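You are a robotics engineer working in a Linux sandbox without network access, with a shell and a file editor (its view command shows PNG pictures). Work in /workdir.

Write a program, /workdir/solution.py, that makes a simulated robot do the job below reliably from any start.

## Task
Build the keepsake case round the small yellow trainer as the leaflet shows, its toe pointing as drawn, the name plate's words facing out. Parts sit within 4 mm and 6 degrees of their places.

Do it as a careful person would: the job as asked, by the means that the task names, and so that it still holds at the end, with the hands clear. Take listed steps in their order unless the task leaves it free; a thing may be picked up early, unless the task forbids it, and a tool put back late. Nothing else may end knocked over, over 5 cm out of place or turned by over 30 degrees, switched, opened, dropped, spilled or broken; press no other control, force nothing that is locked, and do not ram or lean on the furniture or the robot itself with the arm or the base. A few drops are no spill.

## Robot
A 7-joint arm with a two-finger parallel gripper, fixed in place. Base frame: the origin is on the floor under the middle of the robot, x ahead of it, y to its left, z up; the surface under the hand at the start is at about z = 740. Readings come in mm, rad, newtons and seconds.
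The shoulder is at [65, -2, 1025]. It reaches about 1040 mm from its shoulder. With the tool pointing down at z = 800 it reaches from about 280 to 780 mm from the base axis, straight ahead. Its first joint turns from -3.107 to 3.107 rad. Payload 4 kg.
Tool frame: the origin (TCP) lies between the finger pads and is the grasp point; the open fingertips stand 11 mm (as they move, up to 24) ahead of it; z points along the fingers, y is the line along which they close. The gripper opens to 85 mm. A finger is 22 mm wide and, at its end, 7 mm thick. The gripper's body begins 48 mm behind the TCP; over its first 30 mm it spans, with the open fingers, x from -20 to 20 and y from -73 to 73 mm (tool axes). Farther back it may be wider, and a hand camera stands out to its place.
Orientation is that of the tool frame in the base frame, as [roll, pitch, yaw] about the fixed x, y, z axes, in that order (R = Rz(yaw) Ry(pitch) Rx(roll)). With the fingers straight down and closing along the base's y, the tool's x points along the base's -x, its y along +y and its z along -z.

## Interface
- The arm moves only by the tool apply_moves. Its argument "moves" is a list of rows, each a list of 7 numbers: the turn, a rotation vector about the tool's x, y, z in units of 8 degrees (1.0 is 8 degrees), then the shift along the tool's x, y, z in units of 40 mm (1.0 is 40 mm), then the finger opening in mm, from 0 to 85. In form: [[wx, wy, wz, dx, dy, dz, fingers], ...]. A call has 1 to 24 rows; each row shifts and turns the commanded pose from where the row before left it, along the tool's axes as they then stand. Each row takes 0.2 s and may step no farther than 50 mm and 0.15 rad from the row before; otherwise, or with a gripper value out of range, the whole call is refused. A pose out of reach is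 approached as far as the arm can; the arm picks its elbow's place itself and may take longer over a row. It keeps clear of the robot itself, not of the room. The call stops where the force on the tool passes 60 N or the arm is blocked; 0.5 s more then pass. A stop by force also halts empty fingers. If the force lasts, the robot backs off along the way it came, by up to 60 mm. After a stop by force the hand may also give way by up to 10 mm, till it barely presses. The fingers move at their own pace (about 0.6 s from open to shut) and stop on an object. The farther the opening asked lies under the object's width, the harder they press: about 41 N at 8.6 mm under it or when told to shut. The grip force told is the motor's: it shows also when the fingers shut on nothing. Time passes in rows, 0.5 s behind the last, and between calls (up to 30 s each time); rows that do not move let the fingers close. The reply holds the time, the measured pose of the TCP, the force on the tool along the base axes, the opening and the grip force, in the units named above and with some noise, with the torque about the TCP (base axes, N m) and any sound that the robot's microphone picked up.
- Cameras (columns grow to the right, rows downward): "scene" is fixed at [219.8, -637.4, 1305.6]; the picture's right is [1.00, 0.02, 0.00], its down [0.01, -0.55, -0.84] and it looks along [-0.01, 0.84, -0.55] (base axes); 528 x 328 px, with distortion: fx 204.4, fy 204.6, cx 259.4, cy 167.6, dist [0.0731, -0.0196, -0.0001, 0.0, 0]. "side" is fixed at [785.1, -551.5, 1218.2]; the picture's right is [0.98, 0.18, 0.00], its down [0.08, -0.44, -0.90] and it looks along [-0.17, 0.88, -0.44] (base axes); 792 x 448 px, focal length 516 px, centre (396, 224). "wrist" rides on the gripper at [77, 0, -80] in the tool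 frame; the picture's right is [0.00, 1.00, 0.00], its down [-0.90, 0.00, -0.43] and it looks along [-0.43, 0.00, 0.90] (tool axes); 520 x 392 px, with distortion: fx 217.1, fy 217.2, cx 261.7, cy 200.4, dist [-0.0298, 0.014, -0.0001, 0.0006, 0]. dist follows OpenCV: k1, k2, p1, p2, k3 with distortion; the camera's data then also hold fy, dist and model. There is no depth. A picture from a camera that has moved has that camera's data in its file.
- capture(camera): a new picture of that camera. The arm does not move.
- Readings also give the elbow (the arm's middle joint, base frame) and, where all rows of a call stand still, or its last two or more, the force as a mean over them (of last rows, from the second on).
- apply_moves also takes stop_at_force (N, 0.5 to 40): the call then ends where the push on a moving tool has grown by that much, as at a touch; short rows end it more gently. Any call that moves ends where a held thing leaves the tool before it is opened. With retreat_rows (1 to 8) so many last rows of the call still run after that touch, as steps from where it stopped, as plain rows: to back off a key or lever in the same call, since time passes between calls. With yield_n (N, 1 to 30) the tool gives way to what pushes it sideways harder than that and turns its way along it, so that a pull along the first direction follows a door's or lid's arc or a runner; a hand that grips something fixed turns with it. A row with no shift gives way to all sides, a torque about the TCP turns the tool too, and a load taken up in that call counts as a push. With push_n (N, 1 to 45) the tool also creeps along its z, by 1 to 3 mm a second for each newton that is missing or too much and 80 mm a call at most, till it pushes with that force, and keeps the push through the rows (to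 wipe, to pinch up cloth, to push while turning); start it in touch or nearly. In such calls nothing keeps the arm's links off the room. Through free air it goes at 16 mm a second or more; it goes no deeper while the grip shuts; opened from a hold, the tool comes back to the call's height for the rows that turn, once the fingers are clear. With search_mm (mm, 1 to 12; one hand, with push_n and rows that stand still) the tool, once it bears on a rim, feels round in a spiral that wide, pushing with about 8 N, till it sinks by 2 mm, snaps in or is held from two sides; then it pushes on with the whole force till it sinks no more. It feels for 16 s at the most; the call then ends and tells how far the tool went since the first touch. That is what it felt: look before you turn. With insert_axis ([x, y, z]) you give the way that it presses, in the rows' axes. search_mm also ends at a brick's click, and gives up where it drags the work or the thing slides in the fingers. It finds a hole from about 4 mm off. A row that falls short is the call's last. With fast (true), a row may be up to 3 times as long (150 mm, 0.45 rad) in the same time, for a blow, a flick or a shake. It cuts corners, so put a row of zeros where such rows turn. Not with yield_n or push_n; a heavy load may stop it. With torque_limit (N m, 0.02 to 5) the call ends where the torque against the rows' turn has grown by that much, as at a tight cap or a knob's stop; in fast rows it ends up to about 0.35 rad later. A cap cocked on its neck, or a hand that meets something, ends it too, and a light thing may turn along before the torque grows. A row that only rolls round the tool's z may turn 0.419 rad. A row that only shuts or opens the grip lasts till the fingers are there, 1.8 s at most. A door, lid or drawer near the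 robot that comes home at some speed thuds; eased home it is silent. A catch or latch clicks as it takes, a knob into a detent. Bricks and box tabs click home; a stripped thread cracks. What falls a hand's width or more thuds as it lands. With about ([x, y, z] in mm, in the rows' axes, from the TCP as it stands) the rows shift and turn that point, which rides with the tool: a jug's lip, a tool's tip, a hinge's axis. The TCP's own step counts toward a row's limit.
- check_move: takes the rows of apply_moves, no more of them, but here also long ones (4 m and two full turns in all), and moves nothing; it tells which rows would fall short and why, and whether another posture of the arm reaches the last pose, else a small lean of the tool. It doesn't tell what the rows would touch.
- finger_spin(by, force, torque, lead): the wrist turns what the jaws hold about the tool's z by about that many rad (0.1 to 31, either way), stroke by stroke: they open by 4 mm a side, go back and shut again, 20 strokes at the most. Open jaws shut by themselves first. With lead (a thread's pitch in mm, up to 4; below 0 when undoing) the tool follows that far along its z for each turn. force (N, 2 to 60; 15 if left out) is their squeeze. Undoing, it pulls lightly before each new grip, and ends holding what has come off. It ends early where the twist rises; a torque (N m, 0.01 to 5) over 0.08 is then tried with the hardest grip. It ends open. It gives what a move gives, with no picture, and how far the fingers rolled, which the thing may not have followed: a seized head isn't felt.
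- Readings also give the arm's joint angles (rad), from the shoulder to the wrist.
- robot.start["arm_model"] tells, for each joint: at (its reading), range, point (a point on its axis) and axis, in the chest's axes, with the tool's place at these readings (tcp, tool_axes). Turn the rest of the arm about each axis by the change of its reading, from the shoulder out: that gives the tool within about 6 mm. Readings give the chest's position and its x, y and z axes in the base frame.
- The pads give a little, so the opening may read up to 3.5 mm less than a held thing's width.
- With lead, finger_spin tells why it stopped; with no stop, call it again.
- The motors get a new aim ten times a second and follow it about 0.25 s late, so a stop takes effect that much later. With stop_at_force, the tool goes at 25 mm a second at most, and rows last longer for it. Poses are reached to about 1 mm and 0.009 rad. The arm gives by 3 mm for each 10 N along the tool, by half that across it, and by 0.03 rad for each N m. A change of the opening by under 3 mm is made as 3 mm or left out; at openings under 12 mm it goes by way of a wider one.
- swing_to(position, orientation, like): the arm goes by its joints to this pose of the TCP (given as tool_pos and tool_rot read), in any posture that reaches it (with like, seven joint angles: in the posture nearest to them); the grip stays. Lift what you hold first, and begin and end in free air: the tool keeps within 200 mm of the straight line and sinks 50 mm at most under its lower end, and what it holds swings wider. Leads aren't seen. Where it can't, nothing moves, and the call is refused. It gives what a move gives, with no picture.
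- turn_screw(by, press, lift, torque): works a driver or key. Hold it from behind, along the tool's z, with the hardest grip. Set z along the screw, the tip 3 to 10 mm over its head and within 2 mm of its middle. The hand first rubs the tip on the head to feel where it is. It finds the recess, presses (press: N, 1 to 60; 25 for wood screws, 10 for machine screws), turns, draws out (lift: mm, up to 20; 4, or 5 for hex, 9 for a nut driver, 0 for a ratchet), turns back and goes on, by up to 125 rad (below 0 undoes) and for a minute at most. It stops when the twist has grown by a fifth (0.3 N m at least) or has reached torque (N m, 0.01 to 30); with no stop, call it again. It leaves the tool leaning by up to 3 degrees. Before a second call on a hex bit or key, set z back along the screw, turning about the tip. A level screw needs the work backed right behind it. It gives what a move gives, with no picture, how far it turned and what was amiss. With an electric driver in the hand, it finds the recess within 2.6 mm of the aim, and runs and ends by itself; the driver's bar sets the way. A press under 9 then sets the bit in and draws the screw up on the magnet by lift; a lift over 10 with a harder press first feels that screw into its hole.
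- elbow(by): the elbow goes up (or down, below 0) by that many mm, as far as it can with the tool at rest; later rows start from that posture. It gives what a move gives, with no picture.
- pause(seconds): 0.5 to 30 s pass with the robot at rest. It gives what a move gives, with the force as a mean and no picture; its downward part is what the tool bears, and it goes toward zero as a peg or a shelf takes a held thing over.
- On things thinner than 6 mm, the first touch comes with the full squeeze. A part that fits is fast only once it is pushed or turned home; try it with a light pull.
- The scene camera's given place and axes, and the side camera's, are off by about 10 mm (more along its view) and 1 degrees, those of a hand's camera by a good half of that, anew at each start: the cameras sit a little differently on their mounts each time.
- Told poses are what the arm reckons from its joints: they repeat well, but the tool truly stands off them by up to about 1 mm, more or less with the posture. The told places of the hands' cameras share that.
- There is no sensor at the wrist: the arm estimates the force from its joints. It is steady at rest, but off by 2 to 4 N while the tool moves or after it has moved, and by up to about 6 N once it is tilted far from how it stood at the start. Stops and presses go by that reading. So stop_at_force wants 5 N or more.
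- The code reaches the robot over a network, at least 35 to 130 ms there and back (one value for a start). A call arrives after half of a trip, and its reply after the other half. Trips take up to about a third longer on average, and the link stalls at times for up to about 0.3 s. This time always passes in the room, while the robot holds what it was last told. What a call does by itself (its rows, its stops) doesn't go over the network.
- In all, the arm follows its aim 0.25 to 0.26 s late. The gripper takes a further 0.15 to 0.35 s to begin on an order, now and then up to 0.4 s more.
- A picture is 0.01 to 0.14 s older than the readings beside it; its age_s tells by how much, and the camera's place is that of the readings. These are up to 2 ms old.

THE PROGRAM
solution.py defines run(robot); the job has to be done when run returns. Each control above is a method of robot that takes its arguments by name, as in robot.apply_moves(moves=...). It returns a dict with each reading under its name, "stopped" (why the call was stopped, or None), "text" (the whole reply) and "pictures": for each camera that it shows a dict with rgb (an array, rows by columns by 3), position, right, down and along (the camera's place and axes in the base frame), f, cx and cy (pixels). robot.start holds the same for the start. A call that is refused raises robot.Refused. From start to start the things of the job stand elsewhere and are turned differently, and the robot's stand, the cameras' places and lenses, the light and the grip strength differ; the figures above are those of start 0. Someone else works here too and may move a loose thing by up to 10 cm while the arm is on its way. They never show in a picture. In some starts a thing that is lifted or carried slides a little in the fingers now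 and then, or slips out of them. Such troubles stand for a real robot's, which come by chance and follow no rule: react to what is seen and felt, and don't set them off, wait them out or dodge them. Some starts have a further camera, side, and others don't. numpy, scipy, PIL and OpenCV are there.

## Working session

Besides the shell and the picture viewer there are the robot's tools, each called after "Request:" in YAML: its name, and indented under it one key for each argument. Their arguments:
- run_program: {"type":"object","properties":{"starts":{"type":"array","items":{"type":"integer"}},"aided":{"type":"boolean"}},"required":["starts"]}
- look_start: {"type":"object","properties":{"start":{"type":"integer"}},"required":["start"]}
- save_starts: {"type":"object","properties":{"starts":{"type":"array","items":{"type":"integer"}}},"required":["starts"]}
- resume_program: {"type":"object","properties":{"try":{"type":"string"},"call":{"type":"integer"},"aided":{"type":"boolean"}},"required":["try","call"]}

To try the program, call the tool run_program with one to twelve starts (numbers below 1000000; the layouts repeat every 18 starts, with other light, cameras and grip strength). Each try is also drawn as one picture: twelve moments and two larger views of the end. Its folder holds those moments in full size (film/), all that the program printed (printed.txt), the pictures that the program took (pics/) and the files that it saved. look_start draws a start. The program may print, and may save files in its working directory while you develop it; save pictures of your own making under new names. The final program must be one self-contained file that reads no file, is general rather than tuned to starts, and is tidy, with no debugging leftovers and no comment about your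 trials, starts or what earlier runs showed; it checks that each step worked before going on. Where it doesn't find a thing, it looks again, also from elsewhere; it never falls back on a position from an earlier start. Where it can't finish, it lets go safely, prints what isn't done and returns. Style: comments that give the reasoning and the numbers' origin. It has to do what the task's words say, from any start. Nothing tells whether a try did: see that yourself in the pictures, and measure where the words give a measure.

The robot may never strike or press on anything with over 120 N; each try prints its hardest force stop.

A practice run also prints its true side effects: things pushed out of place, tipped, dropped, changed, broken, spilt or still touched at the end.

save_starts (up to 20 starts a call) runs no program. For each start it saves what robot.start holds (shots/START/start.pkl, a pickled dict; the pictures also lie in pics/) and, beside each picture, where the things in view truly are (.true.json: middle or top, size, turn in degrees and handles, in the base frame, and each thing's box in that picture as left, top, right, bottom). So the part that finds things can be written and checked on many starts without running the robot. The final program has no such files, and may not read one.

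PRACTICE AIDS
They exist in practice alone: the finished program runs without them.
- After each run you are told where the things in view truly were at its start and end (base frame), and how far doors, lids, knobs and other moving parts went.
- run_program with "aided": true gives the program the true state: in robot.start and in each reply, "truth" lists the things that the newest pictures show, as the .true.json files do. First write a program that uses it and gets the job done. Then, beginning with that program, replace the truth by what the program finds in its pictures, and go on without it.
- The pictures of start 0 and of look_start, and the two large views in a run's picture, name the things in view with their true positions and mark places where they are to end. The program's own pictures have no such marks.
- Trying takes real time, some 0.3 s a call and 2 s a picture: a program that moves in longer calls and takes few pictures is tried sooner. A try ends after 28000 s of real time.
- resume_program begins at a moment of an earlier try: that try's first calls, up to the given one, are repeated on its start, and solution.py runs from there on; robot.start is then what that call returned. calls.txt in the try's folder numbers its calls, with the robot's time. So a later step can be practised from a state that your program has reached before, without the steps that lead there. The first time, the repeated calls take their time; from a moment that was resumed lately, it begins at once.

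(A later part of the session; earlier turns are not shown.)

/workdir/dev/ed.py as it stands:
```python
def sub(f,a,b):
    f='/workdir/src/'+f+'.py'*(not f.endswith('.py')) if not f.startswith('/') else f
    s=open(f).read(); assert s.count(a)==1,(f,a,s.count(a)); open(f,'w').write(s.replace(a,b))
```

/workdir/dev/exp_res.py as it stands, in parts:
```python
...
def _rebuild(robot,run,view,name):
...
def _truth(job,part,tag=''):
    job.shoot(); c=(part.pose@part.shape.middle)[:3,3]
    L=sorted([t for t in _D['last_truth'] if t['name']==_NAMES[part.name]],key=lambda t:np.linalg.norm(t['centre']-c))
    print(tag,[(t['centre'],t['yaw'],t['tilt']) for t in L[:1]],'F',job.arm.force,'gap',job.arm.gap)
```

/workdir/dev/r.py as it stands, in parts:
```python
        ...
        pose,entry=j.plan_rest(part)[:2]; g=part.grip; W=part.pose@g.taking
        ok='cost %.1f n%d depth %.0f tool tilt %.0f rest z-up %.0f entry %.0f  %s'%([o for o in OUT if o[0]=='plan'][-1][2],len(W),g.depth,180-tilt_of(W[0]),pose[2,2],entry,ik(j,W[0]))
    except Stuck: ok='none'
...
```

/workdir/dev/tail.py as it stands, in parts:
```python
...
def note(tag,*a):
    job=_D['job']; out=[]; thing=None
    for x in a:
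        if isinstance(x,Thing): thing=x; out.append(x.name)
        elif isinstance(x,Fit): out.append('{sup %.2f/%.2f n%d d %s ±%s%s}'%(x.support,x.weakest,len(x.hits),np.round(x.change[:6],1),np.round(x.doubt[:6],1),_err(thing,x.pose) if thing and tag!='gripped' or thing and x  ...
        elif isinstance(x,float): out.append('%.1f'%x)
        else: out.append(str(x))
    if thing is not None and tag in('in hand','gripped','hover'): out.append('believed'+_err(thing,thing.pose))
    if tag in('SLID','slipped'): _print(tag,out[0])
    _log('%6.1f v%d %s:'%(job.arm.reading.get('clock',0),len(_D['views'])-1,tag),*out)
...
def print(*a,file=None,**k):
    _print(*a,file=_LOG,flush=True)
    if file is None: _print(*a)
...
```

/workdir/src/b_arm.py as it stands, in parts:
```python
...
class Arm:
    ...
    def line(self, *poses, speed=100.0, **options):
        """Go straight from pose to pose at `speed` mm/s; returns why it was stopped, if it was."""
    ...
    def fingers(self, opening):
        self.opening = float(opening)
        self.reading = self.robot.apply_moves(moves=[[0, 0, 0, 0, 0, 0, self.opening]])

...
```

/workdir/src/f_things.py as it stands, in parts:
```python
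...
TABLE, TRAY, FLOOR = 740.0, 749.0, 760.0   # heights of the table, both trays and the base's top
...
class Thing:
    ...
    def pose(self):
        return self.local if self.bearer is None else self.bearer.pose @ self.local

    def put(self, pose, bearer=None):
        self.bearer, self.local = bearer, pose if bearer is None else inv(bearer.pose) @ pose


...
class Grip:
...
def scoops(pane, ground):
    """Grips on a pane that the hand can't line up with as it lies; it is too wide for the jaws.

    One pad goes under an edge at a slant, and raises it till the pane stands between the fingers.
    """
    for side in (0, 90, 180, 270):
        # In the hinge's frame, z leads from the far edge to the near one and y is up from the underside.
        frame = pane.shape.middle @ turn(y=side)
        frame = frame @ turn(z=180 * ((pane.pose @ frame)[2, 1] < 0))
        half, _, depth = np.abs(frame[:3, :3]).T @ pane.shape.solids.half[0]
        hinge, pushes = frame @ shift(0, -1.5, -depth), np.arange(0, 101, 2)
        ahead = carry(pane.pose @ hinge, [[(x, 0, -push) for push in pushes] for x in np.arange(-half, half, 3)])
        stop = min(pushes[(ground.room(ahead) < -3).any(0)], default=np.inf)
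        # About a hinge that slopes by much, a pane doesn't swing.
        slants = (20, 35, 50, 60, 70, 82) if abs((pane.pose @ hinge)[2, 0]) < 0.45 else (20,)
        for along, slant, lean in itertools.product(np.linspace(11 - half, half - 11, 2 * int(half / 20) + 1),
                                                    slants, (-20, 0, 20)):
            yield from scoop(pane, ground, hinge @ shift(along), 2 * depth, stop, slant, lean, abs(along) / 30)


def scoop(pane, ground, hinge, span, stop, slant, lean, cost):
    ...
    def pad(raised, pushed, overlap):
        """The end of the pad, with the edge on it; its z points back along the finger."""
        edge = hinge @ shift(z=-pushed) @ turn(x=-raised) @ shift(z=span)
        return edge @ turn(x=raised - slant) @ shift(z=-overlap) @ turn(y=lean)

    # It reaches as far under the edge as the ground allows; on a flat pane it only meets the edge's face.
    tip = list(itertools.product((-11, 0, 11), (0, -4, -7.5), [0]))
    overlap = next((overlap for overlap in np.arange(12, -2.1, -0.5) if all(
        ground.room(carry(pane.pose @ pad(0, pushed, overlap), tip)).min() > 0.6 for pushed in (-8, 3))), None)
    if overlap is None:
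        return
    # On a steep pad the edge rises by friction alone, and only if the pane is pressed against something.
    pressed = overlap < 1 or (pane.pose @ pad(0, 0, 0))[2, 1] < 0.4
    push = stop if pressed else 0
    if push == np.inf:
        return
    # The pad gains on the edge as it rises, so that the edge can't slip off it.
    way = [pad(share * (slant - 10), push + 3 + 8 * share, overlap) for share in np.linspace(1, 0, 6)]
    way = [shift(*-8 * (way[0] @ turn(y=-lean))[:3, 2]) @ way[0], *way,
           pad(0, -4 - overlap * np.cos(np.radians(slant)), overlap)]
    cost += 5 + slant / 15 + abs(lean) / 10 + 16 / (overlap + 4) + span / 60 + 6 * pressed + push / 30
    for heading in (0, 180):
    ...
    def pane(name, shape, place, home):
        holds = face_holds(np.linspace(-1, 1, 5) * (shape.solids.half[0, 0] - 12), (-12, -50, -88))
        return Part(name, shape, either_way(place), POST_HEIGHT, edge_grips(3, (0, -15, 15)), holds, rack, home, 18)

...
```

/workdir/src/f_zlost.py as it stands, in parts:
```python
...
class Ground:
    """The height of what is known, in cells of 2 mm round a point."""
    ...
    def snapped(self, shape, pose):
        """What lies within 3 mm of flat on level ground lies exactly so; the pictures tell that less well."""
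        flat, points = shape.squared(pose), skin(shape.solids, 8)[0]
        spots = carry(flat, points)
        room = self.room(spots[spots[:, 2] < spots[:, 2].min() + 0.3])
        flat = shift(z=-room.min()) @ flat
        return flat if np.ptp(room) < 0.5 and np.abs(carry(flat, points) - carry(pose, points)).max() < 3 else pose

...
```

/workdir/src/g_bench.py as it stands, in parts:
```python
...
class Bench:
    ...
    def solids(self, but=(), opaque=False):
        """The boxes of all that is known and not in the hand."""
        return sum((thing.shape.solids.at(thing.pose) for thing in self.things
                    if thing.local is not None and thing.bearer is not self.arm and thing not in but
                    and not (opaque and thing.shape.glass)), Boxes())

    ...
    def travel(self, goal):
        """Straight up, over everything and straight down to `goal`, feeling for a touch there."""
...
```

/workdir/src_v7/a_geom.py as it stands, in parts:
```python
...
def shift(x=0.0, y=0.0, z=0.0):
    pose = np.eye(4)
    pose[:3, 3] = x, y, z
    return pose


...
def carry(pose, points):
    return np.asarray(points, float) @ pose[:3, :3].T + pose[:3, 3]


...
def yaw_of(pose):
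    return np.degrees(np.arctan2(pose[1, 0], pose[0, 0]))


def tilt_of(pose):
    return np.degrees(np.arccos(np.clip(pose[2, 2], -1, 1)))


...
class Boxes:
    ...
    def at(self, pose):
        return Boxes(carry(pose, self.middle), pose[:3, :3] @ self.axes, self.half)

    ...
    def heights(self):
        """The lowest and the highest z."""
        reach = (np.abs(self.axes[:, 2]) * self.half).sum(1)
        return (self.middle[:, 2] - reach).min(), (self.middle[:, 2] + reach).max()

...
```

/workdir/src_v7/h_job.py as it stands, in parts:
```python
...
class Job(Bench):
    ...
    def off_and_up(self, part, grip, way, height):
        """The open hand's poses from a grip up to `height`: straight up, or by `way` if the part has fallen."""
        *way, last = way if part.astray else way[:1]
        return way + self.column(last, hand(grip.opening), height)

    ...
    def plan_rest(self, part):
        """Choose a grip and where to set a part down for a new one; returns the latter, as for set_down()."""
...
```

```bash
cd /workdir; cat > /tmp/e.py <<'E'
exec(open('/workdir/dev/ed.py').read())
sub('f_zlost','''        """What lies within 3 mm of flat on level ground lies exactly so; the pictures tell that less well."""''',
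'''        """What is nearly square on level ground is exactly so; the pictures tell that to only some 6 mm."""''')
sub('f_zlost','''np.abs(carry(flat, points) - carry(pose, points)).max() < 3 else pose''','''np.abs(carry(flat, points) - carry(pose, points)).max() < 7 else pose''')
sub('f_things','''    # On a steep pad the edge rises by friction alone, and only if the pane is pressed against something.
    pressed = overlap < 1 or (pane.pose @ pad(0, 0, 0))[2, 1] < 0.4
''','''    # A pad that is within 43 degrees of upright just pushes a level pane along, unless something stops
    # that. Each degree of the pane's slope allows half a degree more.
    rise, slope = np.degrees(np.arcsin((pane.pose @ [pad(0, 0, 0), hinge])[[0, 1], 2, [1, 2]]))
    pressed = overlap < 1 or rise + slope / 2 < 43
''')
sub('f_things','''(20, 35, 50, 60, 70, 82)''','''(20, 35, 45, 60, 72, 82)''')
E
python3 /tmp/e.py; cat > dev/exp_step.py <<'E'
def _run(robot):
    job,part=_rebuild(robot,*CASE); arm=job.arm
    part.put(Ground(job.solids([part]),part.pose[:3,3]).snapped(part.shape,part.pose))
    rest=job.plan_rest(part); grip=part.grip
    print('believed',(part.pose@part.shape.middle)[:3,3],yaw_of(part.pose),tilt_of(part.pose),'tool tilt',180-tilt_of(part.pose@grip.taking[0]),'cost',grip.cost)
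    above = part.shape.solids.at(part.pose).heights[1] + 15
    arm.fingers(grip.opening); way=job.off_and_up(part,grip,part.pose@grip.taking,above)
    job.travel(way[-1]); _truth(job,part,'over')
    for k,p in enumerate(way[::-1][1:]):
        s=arm.line(shift(z=-DEEP)@p,speed=40,stop_at_force=12); low=fingers(grip.opening).at(arm.pose).heights[0]
        _truth(job,part,'%d %s low %.1f %s'%(k,arm.pose[:2,3].round(),low-TABLE,bool(s)))
    arm.fingers(0); _truth(job,part,'shut')
DEEP=1.0
E
python3 dev/why.py 4 "025_start5,117,long pane" "025_start5,77,long pane" "025_start5,93,long pane" "025_start12,80,long pane" "025_start13,63,right pane" "025_start13,79,right pane";  grep -E " (147[0-9])\.[0-9] s" runs/025_start5/calls.txt; cat /tmp/reg0.txt /tmp/reg1.txt
```

```text
long pane 876 130
   gap 1.3 scoop table@6 up 1.3 table strain 0.1 reach 49 roll 41 bend 100 tilt 27 cost 26 w3 [-86.  -0. -11.]
   gap 1.3 scoop table@6 up 1.3 table strain 1.7 reach 49 roll -139 bend 100 tilt 27 cost 26 w3 [-86.   0. -11.]
   gap 1.2 scoop table@7 up 1.2 table strain 0.2 reach 66 roll -64 bend 72 tilt 24 cost 29 w3 [-19.  -0. -82.]
   gap 1.1 scoop table@7 up 1.1 table strain 0.2 reach 70 roll -52 bend 72 tilt 19 cost 22 w3 [-19.  -0. -79.]
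  REST [308. 581. 749. -76. 163.   0.] [-0.  0. -1.] tilt 19 29.3 4s
long pane 1024 132
   gap 2.6 scoop base@6 up 2.6 base strain 0.6 reach 29 roll 20 bend 107 tilt 49 cost 26 w3 [ 88.   0. -11.]
   gap 1.4 scoop table@7 up 1.4 table strain 0.4 reach 76 roll 115 bend 93 tilt 22 cost 25 w3 [ 19.   0. -80.]
   gap 1.4 scoop table@7 up 1.4 table strain 0.2 reach 76 roll -65 bend 93 tilt 22 cost 25 w3 [ 19.   0. -80.]
   gap 1.3 scoop table@7 up 1.3 table strain 0.4 reach 84 roll 113 bend 92 tilt 22 cost 25 w3 [ 39.   0. -79.]
  REST [ 283.  549.  838.   54. -115.   28.] [ 0.82  0.   -0.57] tilt 43 23.4 5s
long pane 858 103
   gap 2.4 scoop rack@7 up 2.4 rack strain 0.4 reach 70 roll 119 bend 98 tilt 7 cost 25 w3 [-78.   0. -20.]
   gap 2.4 scoop rack@7 up 2.4 rack strain 0.2 reach 70 roll -61 bend 98 tilt 7 cost 25 w3 [-78.   0. -20.]
   gap 1.1 scoop table@7 up 1.1 table strain 0.2 reach 37 roll -49 bend 85 tilt 20 cost 25 w3 [ 58.   0. -81.]
   gap 1.1 scoop table@7 up 1.1 table strain 0.9 reach 37 roll 131 bend 85 tilt 20 cost 25 w3 [ 58.   0. -81.]
  REST [ 308.  581.  749. -163.  -76.   -0.] [ 0.  0. -1.] tilt 20 28.5 4s
long pane 684 74
   gap 1.1 scoop table@7 up 1.1 table strain 0.3 reach 156 roll 77 bend 100 tilt 15 cost 24 w3 [ 85.  -0. -70.]
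   gap 1.1 scoop table@7 up 1.1 table strain 0.3 reach 156 roll -103 bend 100 tilt 15 cost 24 w3 [ 85.   0. -70.]
   gap 1.1 scoop table@7 up 1.1 table strain 0.4 reach 158 roll -111 bend 102 tilt 33 cost 25 w3 [ 80.   0. -30.]
   gap 1.1 scoop table@7 up 1.1 table strain 0.2 reach 158 roll 69 bend 102 tilt 33 cost 25 w3 [ 80.  -0. -30.]
  REST [279. 501. 799. 153.  63. -38.] [-0.46 -0.   -0.89] tilt 55 28.6 3s
right pane 1102 21
   gap -1.8 scoop rack@6 up -1.8 rack strain 1.7 reach 23 roll 49 bend 96 tilt 15 cost 24 w3 [ 23.   0. -11.]
   gap -1.9 scoop rack@6 up -1.9 rack strain 3.3 reach 10 roll 48 bend 96 tilt 15 cost 25 w3 [ 25.   0. -31.]
   gap -2.2 scoop rack@6 up -2.2 rack strain 0.2 reach 83 roll 45 bend 61 tilt 22 cost 24 w3 [ 24.   0. -11.]
   gap -2.5 scoop rack@6 up -2.5 rack strain 0.1 reach 152 roll 41 bend 38 tilt 34 cost 25 w3 [ 26.   0. -11.]
   no grip on the right pane is both within reach and clear
right pane 798 11
   gap 1.2 scoop table@7 up -4.5 long pane strain 1.4 reach 26 roll -45 bend 106 tilt 18 cost 27 w3 [-17.  -0. -80.]
   gap 1.2 scoop table@7 up 0.0 back wall strain 2.5 reach 19 roll -126 bend 107 tilt 22 cost 25 w3 [-25.  -0. -11.]
   gap 1.2 scoop table@7 up 1.2 table strain 2.2 reach 19 roll 54 bend 107 tilt 22 cost 25 w3 [-25.  -0. -11.]
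   gap 0.9 scoop table@6 up 0.9 table strain 0.1 reach 46 roll -32 bend 68 tilt 43 cost 14 w3 [-34.   0. -21.]
  REST [ 359.  603.  858.   20.    7. -143.] [-0.28 -0.    0.96] tilt 43 23.4 3s
625 1473.2 s swing_to
626 1474.3 s pause
627 1474.4 s capture
22_start54 63 left pane was 527.1 0.42 now 0.37 c0.06 [301.9  52.1 125.8 -10.7   2. ] 85
22_start55 58 trainer was 2.0 0.79 now 0.78 c-0.02 [ 0.4  0.6 -2.1 -0.2  0. ] 1
23_start65 55 name plate was 2.0 0.86 now 0.87 c0.27 [ 0.7  0.9 -1.7 -0.4  0. ] 0
25_start10 55 left pane was 0.7 0.68 now 0.66 c0.71 [  0.3  -0.5  -0.2  -0.3 178. ] 178
25_start12 42 left pane was 338.3 0.18 now 0.15 c-0.00 [ 38.1  55.7 331.3  89.7   2. ] 90
25_start12 72 long pane was 2.5 0.64 now 0.57 c0.36 [ 1.5  0.4  0.8  0.4 22. ] 158
25_start13 42 left pane was 1.6 0.73 now 0.71 c0.68 [ 1.  -0.6  1.1 -0.3 90. ] 90
25_start13 71 right pane was 1.9 0.67 now 0.69 c2.32 [ 0.7 -2.4  0.3  0.5 93. ] 91
25_start13 113 long pane was 433.1 0.28 now 0.26 c-0.00 [  86.  -120.4  410.    -2.8   33. ] 90
25_start20 56 left pane was 2.0 0.67 now 0.67 c1.43 [-0.  -2.2  0.4  0.4 90. ] 89
22_start54 57 left pane was 5.6 0.65 now 0.61 c0.07 [  0.5   1.2 -12.5  -0.6   3. ] 7
22_start55 50 trainer was 2.0 0.82 now 0.83 c-0.02 [ 0.2  0.8 -1.8 -0.   0. ] 1
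23_start60 46 left pane was 0.7 0.74 now 0.73 c1.94 [-0.5  0.7 -0.  -0.5 95. ] 95
25_start10 45 left pane was 1.7 0.71 now 0.71 c0.47 [ 1.3 -0.1 -0.1 67.6 90. ] 90
25_start10 85 long pane was 0.9 0.75 now 0.79 c0.12 [ 0.5 -0.1  0.1  0.4  4. ] 176
25_start12 50 left pane was 359.3 0.04 now 0.04 c0.03 [-83.3 -29.3 338.4  88.7   2. ] 86
25_start12 80 long pane was 0.9 0.60 now 0.60 c1.45 [ 0.4  0.7 -0.5  0.3 78. ] 78
25_start13 63 right pane was 1.0 0.67 now 0.68 c2.25 [-1.1  0.3 -0.1  0.2 97. ] 96
25_start13 107 long pane was 378.7 0.34 now 0.31 c-0.00 [ 191.1  111.7 -444.9  -18.3   33. ] 90
25_start20 48 left pane was 0.8 0.65 now 0.66 c1.95 [-0.2 -1.  -0.5 -0.  93. ] 92
```

View /tmp/m.png

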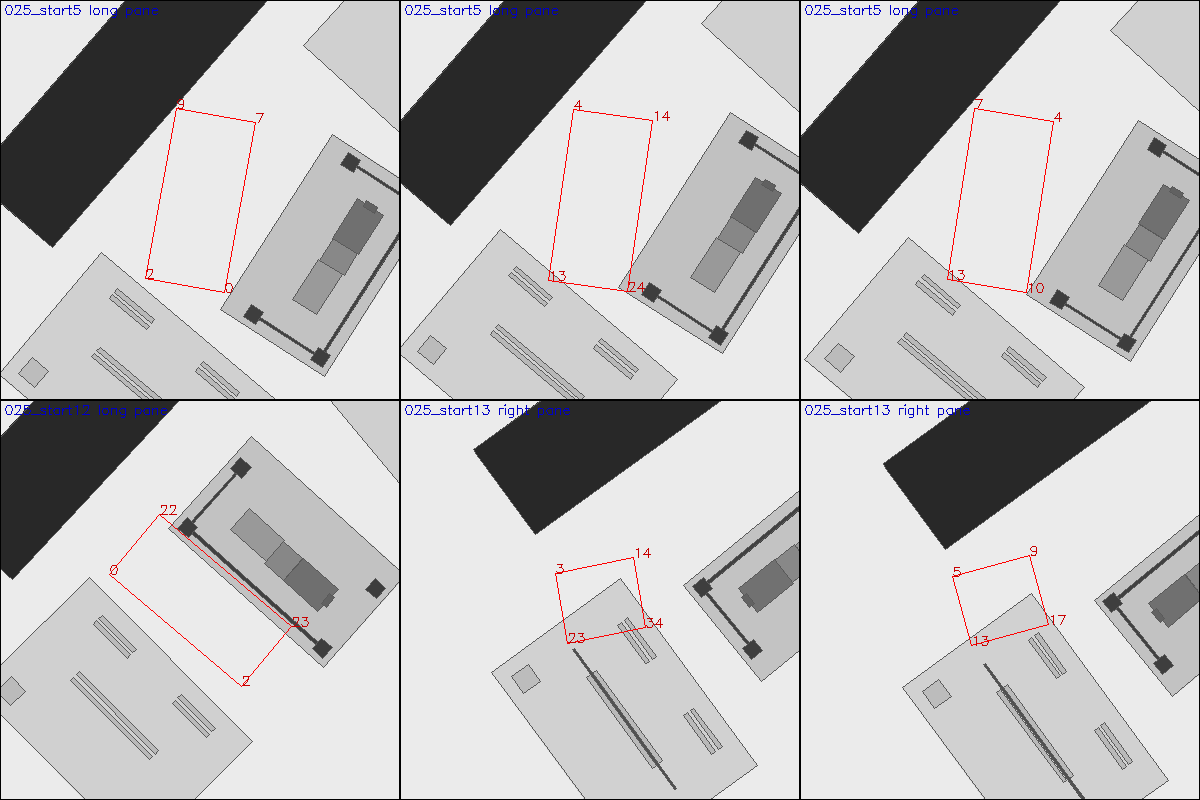

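```bash
cd /workdir; ls; ls src dev; wc -l src/*; ps aux | grep -c reg.py; tail -n 15 /tmp/reg0.txt /tmp/reg1.txt
```

```text
__pycache__
dev
pics
runs
shots
solution.py
src
src_v1
src_v2
src_v3
src_v4
src_v5
src_v6
src_v7
start0
summary.txt
dev:
F018.pkl
F020.pkl
F024.pkl
Ms.pkl
Ms2.pkl
P018.pkl
P020.pkl
P024.pkl
cal0.py
cal1.py
d.py
drop.py
ed.py
exp_drop.py
exp_mech.py
exp_raise.py
exp_rec.py
exp_res.py
exp_step.py
felt.py
lg.sh
load5.py
lost.py
m1.pkl
mk.sh
mkr.sh
mkx.sh
mont.py
motion.py
off.py
plan.py
r.py
reg.py
resc.py
shoe3d.py
shoeC.pkl
sk.py
slides.py
t.py
tail.py
top.py
vis0.py
vw.py
why.py

src:
a_geom.py
b_arm.py
c_see.py
d_search.py
e_fit.py
f_things.py
f_zlost.py
g_bench.py
h_job.py
   165 src/a_geom.py
   168 src/b_arm.py
    70 src/c_see.py
    80 src/d_search.py
   134 src/e_fit.py
   350 src/f_things.py
   248 src/f_zlost.py
   333 src/g_bench.py
   477 src/h_job.py
  2025 total
1
==> /tmp/reg0.txt <==
25_start13 113 long pane was 433.1 0.28 now 0.26 c-0.00 [  86.  -120.4  410.    -2.8   33. ] 90
25_start20 56 left pane was 2.0 0.67 now 0.67 c1.43 [-0.  -2.2  0.4  0.4 90. ] 89
25_start20 85 right pane was 2.9 0.47 now 0.49 c1.32 [-1.   3.  -0.6 -0.6 90. ] 92
25_start25 58 right pane was 3.4 0.74 now 0.74 c0.29 [ 0.4  1.   3.2 -0.6  3. ] 177
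25_start5 51 right pane was 1.8 0.79 now 0.76 c0.96 [-0.6  1.9 -0.4 -0.5 90. ] 90
25_start5 77 long pane was 1.0 0.78 now 0.79 c2.39 [-0.4 -0.8  0.2  0.4 84. ] 96
25_start9 64 long pane was 1.7 0.75 now 0.76 c0.68 [ 0.2 -0.4 -1.8 -0.   5. ] 6
25_start9 94 trainer was 0.8 0.88 now 0.88 c0.04 [-0.1 -0.2 -0.8 -0.5  0. ] 1
27_start13 27 back wall was 1.7 0.87 now 0.87 c0.89 [-1.   0.4 -1.3  0.2 90. ] 90
27_start22 22 back wall was 546.9 0.00 now 0.00 c-0.01 [-337.2   58.   717.7   86.7    0. ] 90
27_start26 35 left post was 134.3 0.31 now 0.00 c-0.01 [  60.9 -472.6 -183.    28.9    0. ] 90
27_start26 52 right post was 0.7 0.88 now 0.89 c0.62 [0.6 0.3 0.1 1.7 0. ] 0
27_start3 35 left post was 1.3 0.88 now 0.89 c1.20 [-0.1  0.5  1.2  0.6 90. ] 90
27_start9 18 back wall was 1.2 0.92 now 0.92 c0.23 [-0.   0.5 -1.1 -0.4  0. ] 0
27_start9 46 right post was 0.8 0.96 now 0.96 c0.95 [-0.7 -0.2 -0.4  0.6 99. ] 99

==> /tmp/reg1.txt <==
25_start20 48 left pane was 0.8 0.65 now 0.66 c1.95 [-0.2 -1.  -0.5 -0.  93. ] 92
25_start20 77 right pane was 0.4 0.77 now 0.77 c1.56 [-0.1 -0.4 -0.1  0.4 88. ] 92
25_start25 45 left pane was 0.4 0.70 now 0.72 c1.74 [-0.5  0.1  0.1  0.1 90. ] 90
25_start25 75 long pane was 0.5 0.74 now 0.77 c0.15 [ 0.2 -0.2  0.   0.1 11. ] 169
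25_start5 61 right pane was 1.6 0.79 now 0.77 c0.28 [  0.6   0.    1.3   0.2 176. ] 4
25_start5 85 long pane was 1.4 0.78 now 0.78 c2.50 [-0.4 -1.3 -0.1  0.3 91. ] 92
25_start9 86 trainer was 0.9 0.87 now 0.88 c0.03 [-0.6  0.4 -0.6 -0.6  0. ] 1
27_start13 18 back wall was 1.2 0.83 now 0.83 c0.87 [-0.2 -0.1 -1.4  0.2 96. ] 96
27_start22 16 back wall was 503.9 0.24 now 0.12 c-0.02 [-683.6   88.6   50.7   11.2    0. ] 94
27_start26 18 back wall was 0.8 0.83 now 0.83 c0.56 [ 0.4  0.2 -0.7  0.3  0. ] 0
27_start26 41 left post was 607.2 0.98 now 0.00 c-0.01 [516.9  61.  362.2 -22.1   0. ] 90
27_start3 18 back wall was 1.1 0.92 now 0.92 c0.21 [-1.   0.4 -0.4 -0.4  5. ] 5
27_start3 46 right post was 1.1 0.88 now 0.88 c0.72 [-0.3  0.6 -0.9  0.1  0. ] 0
27_start9 32 left post was 1.0 0.96 now 0.96 c0.75 [ 0.5  0.1 -0.8  0.6  0. ] 0
27_start9 55 right post was 1.2 0.93 now 0.94 c1.12 [ 0.6 -0.1 -1.   0.1  0. ] 0
```

```bash
cd /workdir; cat src/a_geom.py src/b_arm.py
```

```text
"""Build the keepsake case round the trainer, in the leaflet's order.

Units are mm and degrees; a pose is a 4x4 matrix in the robot's base frame.
"""
import copy
import functools
import itertools

import cv2
import numpy as np
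from scipy.ndimage import maximum_filter, minimum_filter
from scipy.spatial.transform import Rotation


class Stuck(Exception):
    """The job can't go on; the text says what was seen or felt."""


class Trouble(Stuck):
    """A step didn't work, but is worth another try."""


# --------------------------------------------------------------------------- poses

def shift(x=0.0, y=0.0, z=0.0):
    pose = np.eye(4)
    pose[:3, 3] = x, y, z
    return pose


def turn(x=0.0, y=0.0, z=0.0):
    """The turn by a rotation vector in degrees."""
    pose = np.eye(4)
    pose[:3, :3] = cv2.Rodrigues(np.radians([x, y, z]))[0]
    return pose


def step(six):
    """A shift (mm) followed by a turn (degrees)."""
    return shift(*six[:3]) @ turn(*six[3:])


def six_of(pose):
    """The inverse of step()."""
    return np.r_[pose[:3, 3], Rotation.from_matrix(pose[:3, :3]).as_rotvec(degrees=True)]


def inv(pose):
    return np.linalg.inv(pose)


def carry(pose, points):
    return np.asarray(points, float) @ pose[:3, :3].T + pose[:3, 3]


def spread_over(poses, points):
    """The points carried by each of many poses."""
    return points @ poses[:, :3, :3].transpose(0, 2, 1) + poses[:, None, :3, 3]


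def yaw_of(pose):
    return np.degrees(np.arctan2(pose[1, 0], pose[0, 0]))


def tilt_of(pose):
    return np.degrees(np.arccos(np.clip(pose[2, 2], -1, 1)))


def wrap(angle):
    return (angle + 180.0) % 360.0 - 180.0


def pointing_down(heading, lean=0.0):
    """The tool with its camera's side (x) towards `heading`.

    A lean above 0 tips the fingers away from that side and lowers the camera.
    """
    return turn(z=heading) @ turn(x=180) @ turn(y=-lean)


# --------------------------------------------------------------------------- boxes

class Boxes:
    """Solids as boxes: middles (n, 3), axes (n, 3, 3, in columns) and half sizes (n, 3)."""

    def __init__(self, middle=(), axes=(), half=()):
        self.middle = np.reshape(middle, (-1, 3))
        self.axes = np.reshape(axes, (-1, 3, 3))
        self.half = np.reshape(half, (-1, 3))

    @staticmethod
    def of(*spans):
        """Boxes from (x0, x1, y0, y1, z0, z1)."""
        ends = np.array(spans, float).reshape(-1, 3, 2)
        return Boxes(ends.mean(2), [np.eye(3)] * len(ends), np.ptp(ends, axis=2) / 2)

    def at(self, pose):
        return Boxes(carry(pose, self.middle), pose[:3, :3] @ self.axes, self.half)

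    def __add__(self, other):
        return Boxes(np.r_[self.middle, other.middle], np.r_[self.axes, other.axes],
                     np.r_[self.half, other.half])

    @property
    def heights(self):
        """The lowest and the highest z."""
        reach = (np.abs(self.axes[:, 2]) * self.half).sum(1)
        return (self.middle[:, 2] - reach).min(), (self.middle[:, 2] + reach).max()

    def gap(self, other, far=60.0):
        """The least gap to other boxes, up to `far`, by separating axes (never too wide)."""
        apart = other.middle[None] - self.middle[:, None]
        sizes = np.linalg.norm(self.half, axis=1)[:, None] + np.linalg.norm(other.half, axis=1)
        i, j = np.nonzero(np.linalg.norm(apart, axis=2) < sizes + far)
        if not len(i):
            return far
        a, b = self.axes[i].transpose(0, 2, 1), other.axes[j].transpose(0, 2, 1)
        ways = np.concatenate([a, b, np.cross(a[:, :, None], b[:, None]).reshape(-1, 9, 3)], 1)
        length = np.linalg.norm(ways, axis=2)
        gaps = (np.abs(np.einsum('nwk,nk->nw', ways, apart[i, j]))
                - np.einsum('nwa,na->nw', np.abs(ways @ self.axes[i]), self.half[i])
                - np.einsum('nwa,na->nw', np.abs(ways @ other.axes[j]), other.half[j]))
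        gaps = np.where(length > 1e-3, gaps / np.maximum(length, 1e-3), -np.inf)
        return min(far, gaps.max(1).min())

    def contain(self, points):
        return (np.abs((points - self.middle[:, None]) @ self.axes) < self.half[:, None]).all(2).any(0)

    def depth(self, eye, rays, slack=0.0):
        """After how many of their lengths the rays from `eye` meet a box that is shrunk by `slack`."""
        start = np.einsum('bk,bka->ba', eye - self.middle, self.axes)[:, None]
        way = rays @ self.axes
        way = np.where(np.abs(way) < 1e-9, 1e-9, way)
        half = np.maximum(self.half - slack, 0.2)[:, None]
        one, two = (-half - start) / way, (half - start) / way
        enter, leave = np.minimum(one, two).max(2), np.maximum(one, two).min(2)
        return np.where((enter < leave) & (leave > 0), enter, np.inf).min(0, initial=np.inf)

    def hide(self, eye, points, slack=0.7):
        """Which points lie behind a box, seen from `eye`."""
        return self.depth(eye, points - eye, slack) < 1


def fingertip(opening):
    """How far the tips stand ahead of the TCP: 24 mm shut and 11 mm open, along an arc."""
    return 24.0 - 13.0 * (opening / 85.0) ** 2


def fingers(opening):
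    """The fingers, their links and the palm in the tool frame, measured in pictures of them."""
    tip, pad = fingertip(opening), opening / 2
    wide = max(62.0, pad + 31)
    spans = [(-20, 20, -wide, wide, -100, -48)]
    for side in (-1, 1):
        spans += [(-11, 11, side * pad, side * (pad + 7.5), tip - 20, tip),
                  (-11, 11, side * pad, side * (pad + 14), tip - 38, tip - 20),
                  (-20, 20, side * (pad + 3), side * (pad + 31), -62, tip - 38)]
    return Boxes.of(*spans)


def hand(opening):
    """The fingers with what is behind them: the wrist, its plug and the camera."""
    return fingers(opening) + Boxes.of((-42, 42, -42, 42, -350, -95), (-53, -28, -18, 18, -120, -80),
                                       (35, 98, -24, 24, -160, -80))


# --------------------------------------------------------------------------- the arm

class Arm:
    """Moves the tool, and keeps the commanded pose (`aim`) that rows are relative to."""

    # The wrist joint lies 309.5 mm behind the TCP. The arm holds it 265 (folded) to 735 mm
    # (stretched) from the shoulder. The last joint ends at 3.05 rad; beyond 2.45 the arm starts
    # to swing its elbow.
    WRIST, FOLD, STRETCH, ROLL = 309.5, 272.0, 728.0, 2.45
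    UPPER_ARM, FOREARM = 420.8, 314.3

    def __init__(self, robot):
        self.robot = robot
        self.reading = robot.start
        self.aim = self.pose
        self.opening = 85.0
        model = robot.start['arm_model']
        chest = np.array(robot.start['chest axes']).T
        self.rest = np.array(model['at'])
        self.points = np.array(model['point']) @ chest.T + robot.start['chest position']
        self.axes = np.array(model['axis']) @ chest.T
        self.axes /= np.linalg.norm(self.axes, axis=1)[:, None]
        self.rest_pose = self.pose
        self.rest_pose[:3, 3] = chest @ model['tcp'] + robot.start['chest position']
        self.shoulder = np.r_[self.points[0, :2], self.points[1, 2]]
        self.fence = np.zeros(3), np.inf   # a direction, and how far the wrist may go along it

    @property
    def pose(self):
        pose = shift(*self.reading['tool_pos'])
        pose[:3, :3] = Rotation.from_euler('xyz', self.reading['tool_rot']).as_matrix()
        return pose

    @property
    def gap(self):
        return self.reading['finger_gap']

    @property
    def force(self):
        return np.array(self.reading['wrist_force'])

    # ---- reach

    def bearing(self, point):
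        return np.degrees(np.arctan2(point[1] - self.shoulder[1], point[0] - self.shoulder[0]))

    def wrist(self, poses):
        """From the shoulder to the wrist joint, for one pose or an array of them."""
        return poses[..., :3, 3] - self.WRIST * poses[..., :3, 2] - self.shoulder

    def spare_reach(self, poses):
        """How far the wrist could still go towards the shoulder or away from it."""
        distance = np.linalg.norm(self.wrist(poses), axis=-1)
        return np.minimum(self.STRETCH - distance, distance - self.FOLD)

    def barred(self, poses):
        """Whether the wrist is past the fence, or behind the shoulder, where the arm meets the robot's mast."""
        wrist, (outward, limit) = self.wrist(poses), self.fence
        return (wrist @ outward > limit) | (wrist[..., 0] < 0)

    def roll(self, poses):
        """About where the last joint stands (degrees) with the elbow upright."""
        wrist = self.wrist(poses)
        return wrap(np.degrees(np.arctan2(poses[..., 0, 1], -poses[..., 1, 1])
                               - np.arctan2(wrist[..., 1], wrist[..., 0])))

    def bend(self, poses):
        """The angle between the forearm and the tool with the elbow upright; the joint ends at 117."""
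        wrist = self.wrist(poses)
        distance, level = np.linalg.norm(wrist, axis=-1), np.linalg.norm(wrist[..., :2], axis=-1)
        cosine = (distance ** 2 + self.FOREARM ** 2 - self.UPPER_ARM ** 2) / (2 * distance * self.FOREARM)
        slope = np.arctan2(wrist[..., 2], level) - np.arccos(np.clip(cosine, -1, 1))
        outward = (wrist[..., :2] * poses[..., :2, 2]).sum(-1) / level
        return np.degrees(np.arccos(np.clip(np.cos(slope) * outward + np.sin(slope) * poses[..., 2, 2], -1, 1)))

    def strain(self, poses, rise):
        """A cost for working at poses and up to `rise` above them; infinite beyond the limits."""
        spare = np.minimum(self.spare_reach(poses), self.spare_reach(shift(z=rise) @ poses))
        roll = np.abs(self.roll(poses))
        cost = np.maximum(0, 30 - spare) / 8 + np.maximum(0, roll - 125) / 12 + roll / 300
        # Swinging the elbow relieves the last joint, but not when the arm is nearly straight.
        beyond = self.barred(poses) | (spare < 0) | (roll > 168) | (roll > 155) & (spare < 40)
        return np.where(beyond | (self.bend(shift(z=rise + 100) @ poses) > 112), np.inf, cost)

    def forward(self, joints):
        """The tool's pose at these joint angles, and its Jacobian (in m and rad)."""
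        moved, points, axes = np.eye(4), [], []
        for point, axis, angle in zip(self.points, self.axes, joints - self.rest):
            points.append(carry(moved, point))
            axes.append(moved[:3, :3] @ axis)
            moved = moved @ shift(*point) @ turn(*np.degrees(axis * angle)) @ shift(*-point)
        pose = moved @ self.rest_pose
        return pose, np.hstack([np.cross(axes, pose[:3, 3] - np.array(points)) / 1000, axes]).T

    def posture(self, pose):
        """Joint angles for a pose, the elbow swung aside only as far as the last joint needs."""
        roll, free, best = np.radians(self.roll(pose)), [0, 1, 3, 4, 5, 6], None
        joints = np.array([np.radians(self.bearing(self.wrist(pose) + self.shoulder)), 0.7, 0, 1.3, 0, 1.15, roll])
        for swivel in (0.0, 0.3, 0.6, 0.9):
            joints[2] = -swivel * np.sign(roll)
            for _ in range(40):
                now, jacobian = self.forward(joints)
                miss = np.r_[(pose[:3, 3] - now[:3, 3]) / 1000,
                             cv2.Rodrigues(pose[:3, :3] @ now[:3, :3].T)[0].ravel()]
                if np.abs(miss).max() < 1e-3:
                    break
                jacobian = jacobian[:, free]
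                change = jacobian.T @ np.linalg.solve(jacobian @ jacobian.T + 1e-4 * np.eye(6), miss)
                joints[free] += change * min(1.0, 0.3 / np.abs(change).max())
                joints[3] = max(joints[3], 0.1)
                # A wrist that is twisted far round does better bent the other way.
                if abs(joints[4]) > 1.2 and abs(joints[4]) + abs(joints[6]) > 3.6:
                    joints[4:] = joints[4:] * (1, -1, 1) - np.pi * np.sign(joints[4:]) * (1, 0, 1)
            if best is None or np.abs(miss).max() < 5e-3 and abs(joints[6]) < abs(best[6]):
                best = joints.copy()
            if abs(best[6]) < self.ROLL:
                break
        return best

    # ---- moves

    def swing(self, pose, joints, halvings=3):
        """Go by the joints. A swing that bulges too far is refused, and then made in halves."""
        try:
            self.reading = self.robot.swing_to(
                position=pose[:3, 3].tolist(), like=joints.tolist(),
                orientation=Rotation.from_matrix(pose[:3, :3]).as_euler('xyz').tolist())
        except self.robot.Refused as why:
            note('refused', halvings, joints, self.reading['joint angles'], why)
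            if not halvings:
                return str(why)
            halfway = (joints + self.reading['joint angles']) / 2
            return (self.swing(self.forward(halfway)[0], halfway, halvings - 1)
                    or self.swing(pose, joints, halvings - 1))
        self.aim = self.pose if self.reading['stopped'] else pose
        return self.reading['stopped']

    def line(self, *poses, speed=100.0, **options):
        """Go straight from pose to pose at `speed` mm/s; returns why it was stopped, if it was."""
        rows, aims = [], [self.aim]
        for pose in poses:
            whole = six_of(inv(aims[-1]) @ pose)
            # A row lasts 0.2 s. Turns count as if at an arm of 170 mm, which is 3 mm a degree.
            length = max(np.linalg.norm(whole[:3]), 3 * np.linalg.norm(whole[3:]))
            count, start = max(1, int(np.ceil(length / (0.2 * speed)))), aims[-1]
            for k in range(1, count + 1):
                aims.append(start @ step(whole * k / count))
                row = six_of(inv(aims[-2]) @ aims[-1])
                rows.append([*(row[3:] / 8).tolist(), *(row[:3] / 40).tolist(), self.opening])
        for first in range(0, len(rows), 24):
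            self.reading = self.robot.apply_moves(moves=rows[first:first + 24], **options)
            if self.reading['stopped']:
                # After a stop the robot aims at the point of the way that the tool has come to.
                way = [start @ step(share * six_of(inv(start) @ end))
                       for start, end in zip(aims, aims[1:]) for share in np.arange(0, 1, 0.05)]
                self.aim = min(way, key=lambda aim, at=self.pose: np.linalg.norm(aim[:3, 3] - at[:3, 3]))
                return self.reading['stopped']
        self.aim = aims[-1]
        return None

    def fingers(self, opening):
        self.opening = float(opening)
        self.reading = self.robot.apply_moves(moves=[[0, 0, 0, 0, 0, 0, self.opening]])

    def rest_a_moment(self):
        self.reading = self.robot.pause(seconds=0.5)
```

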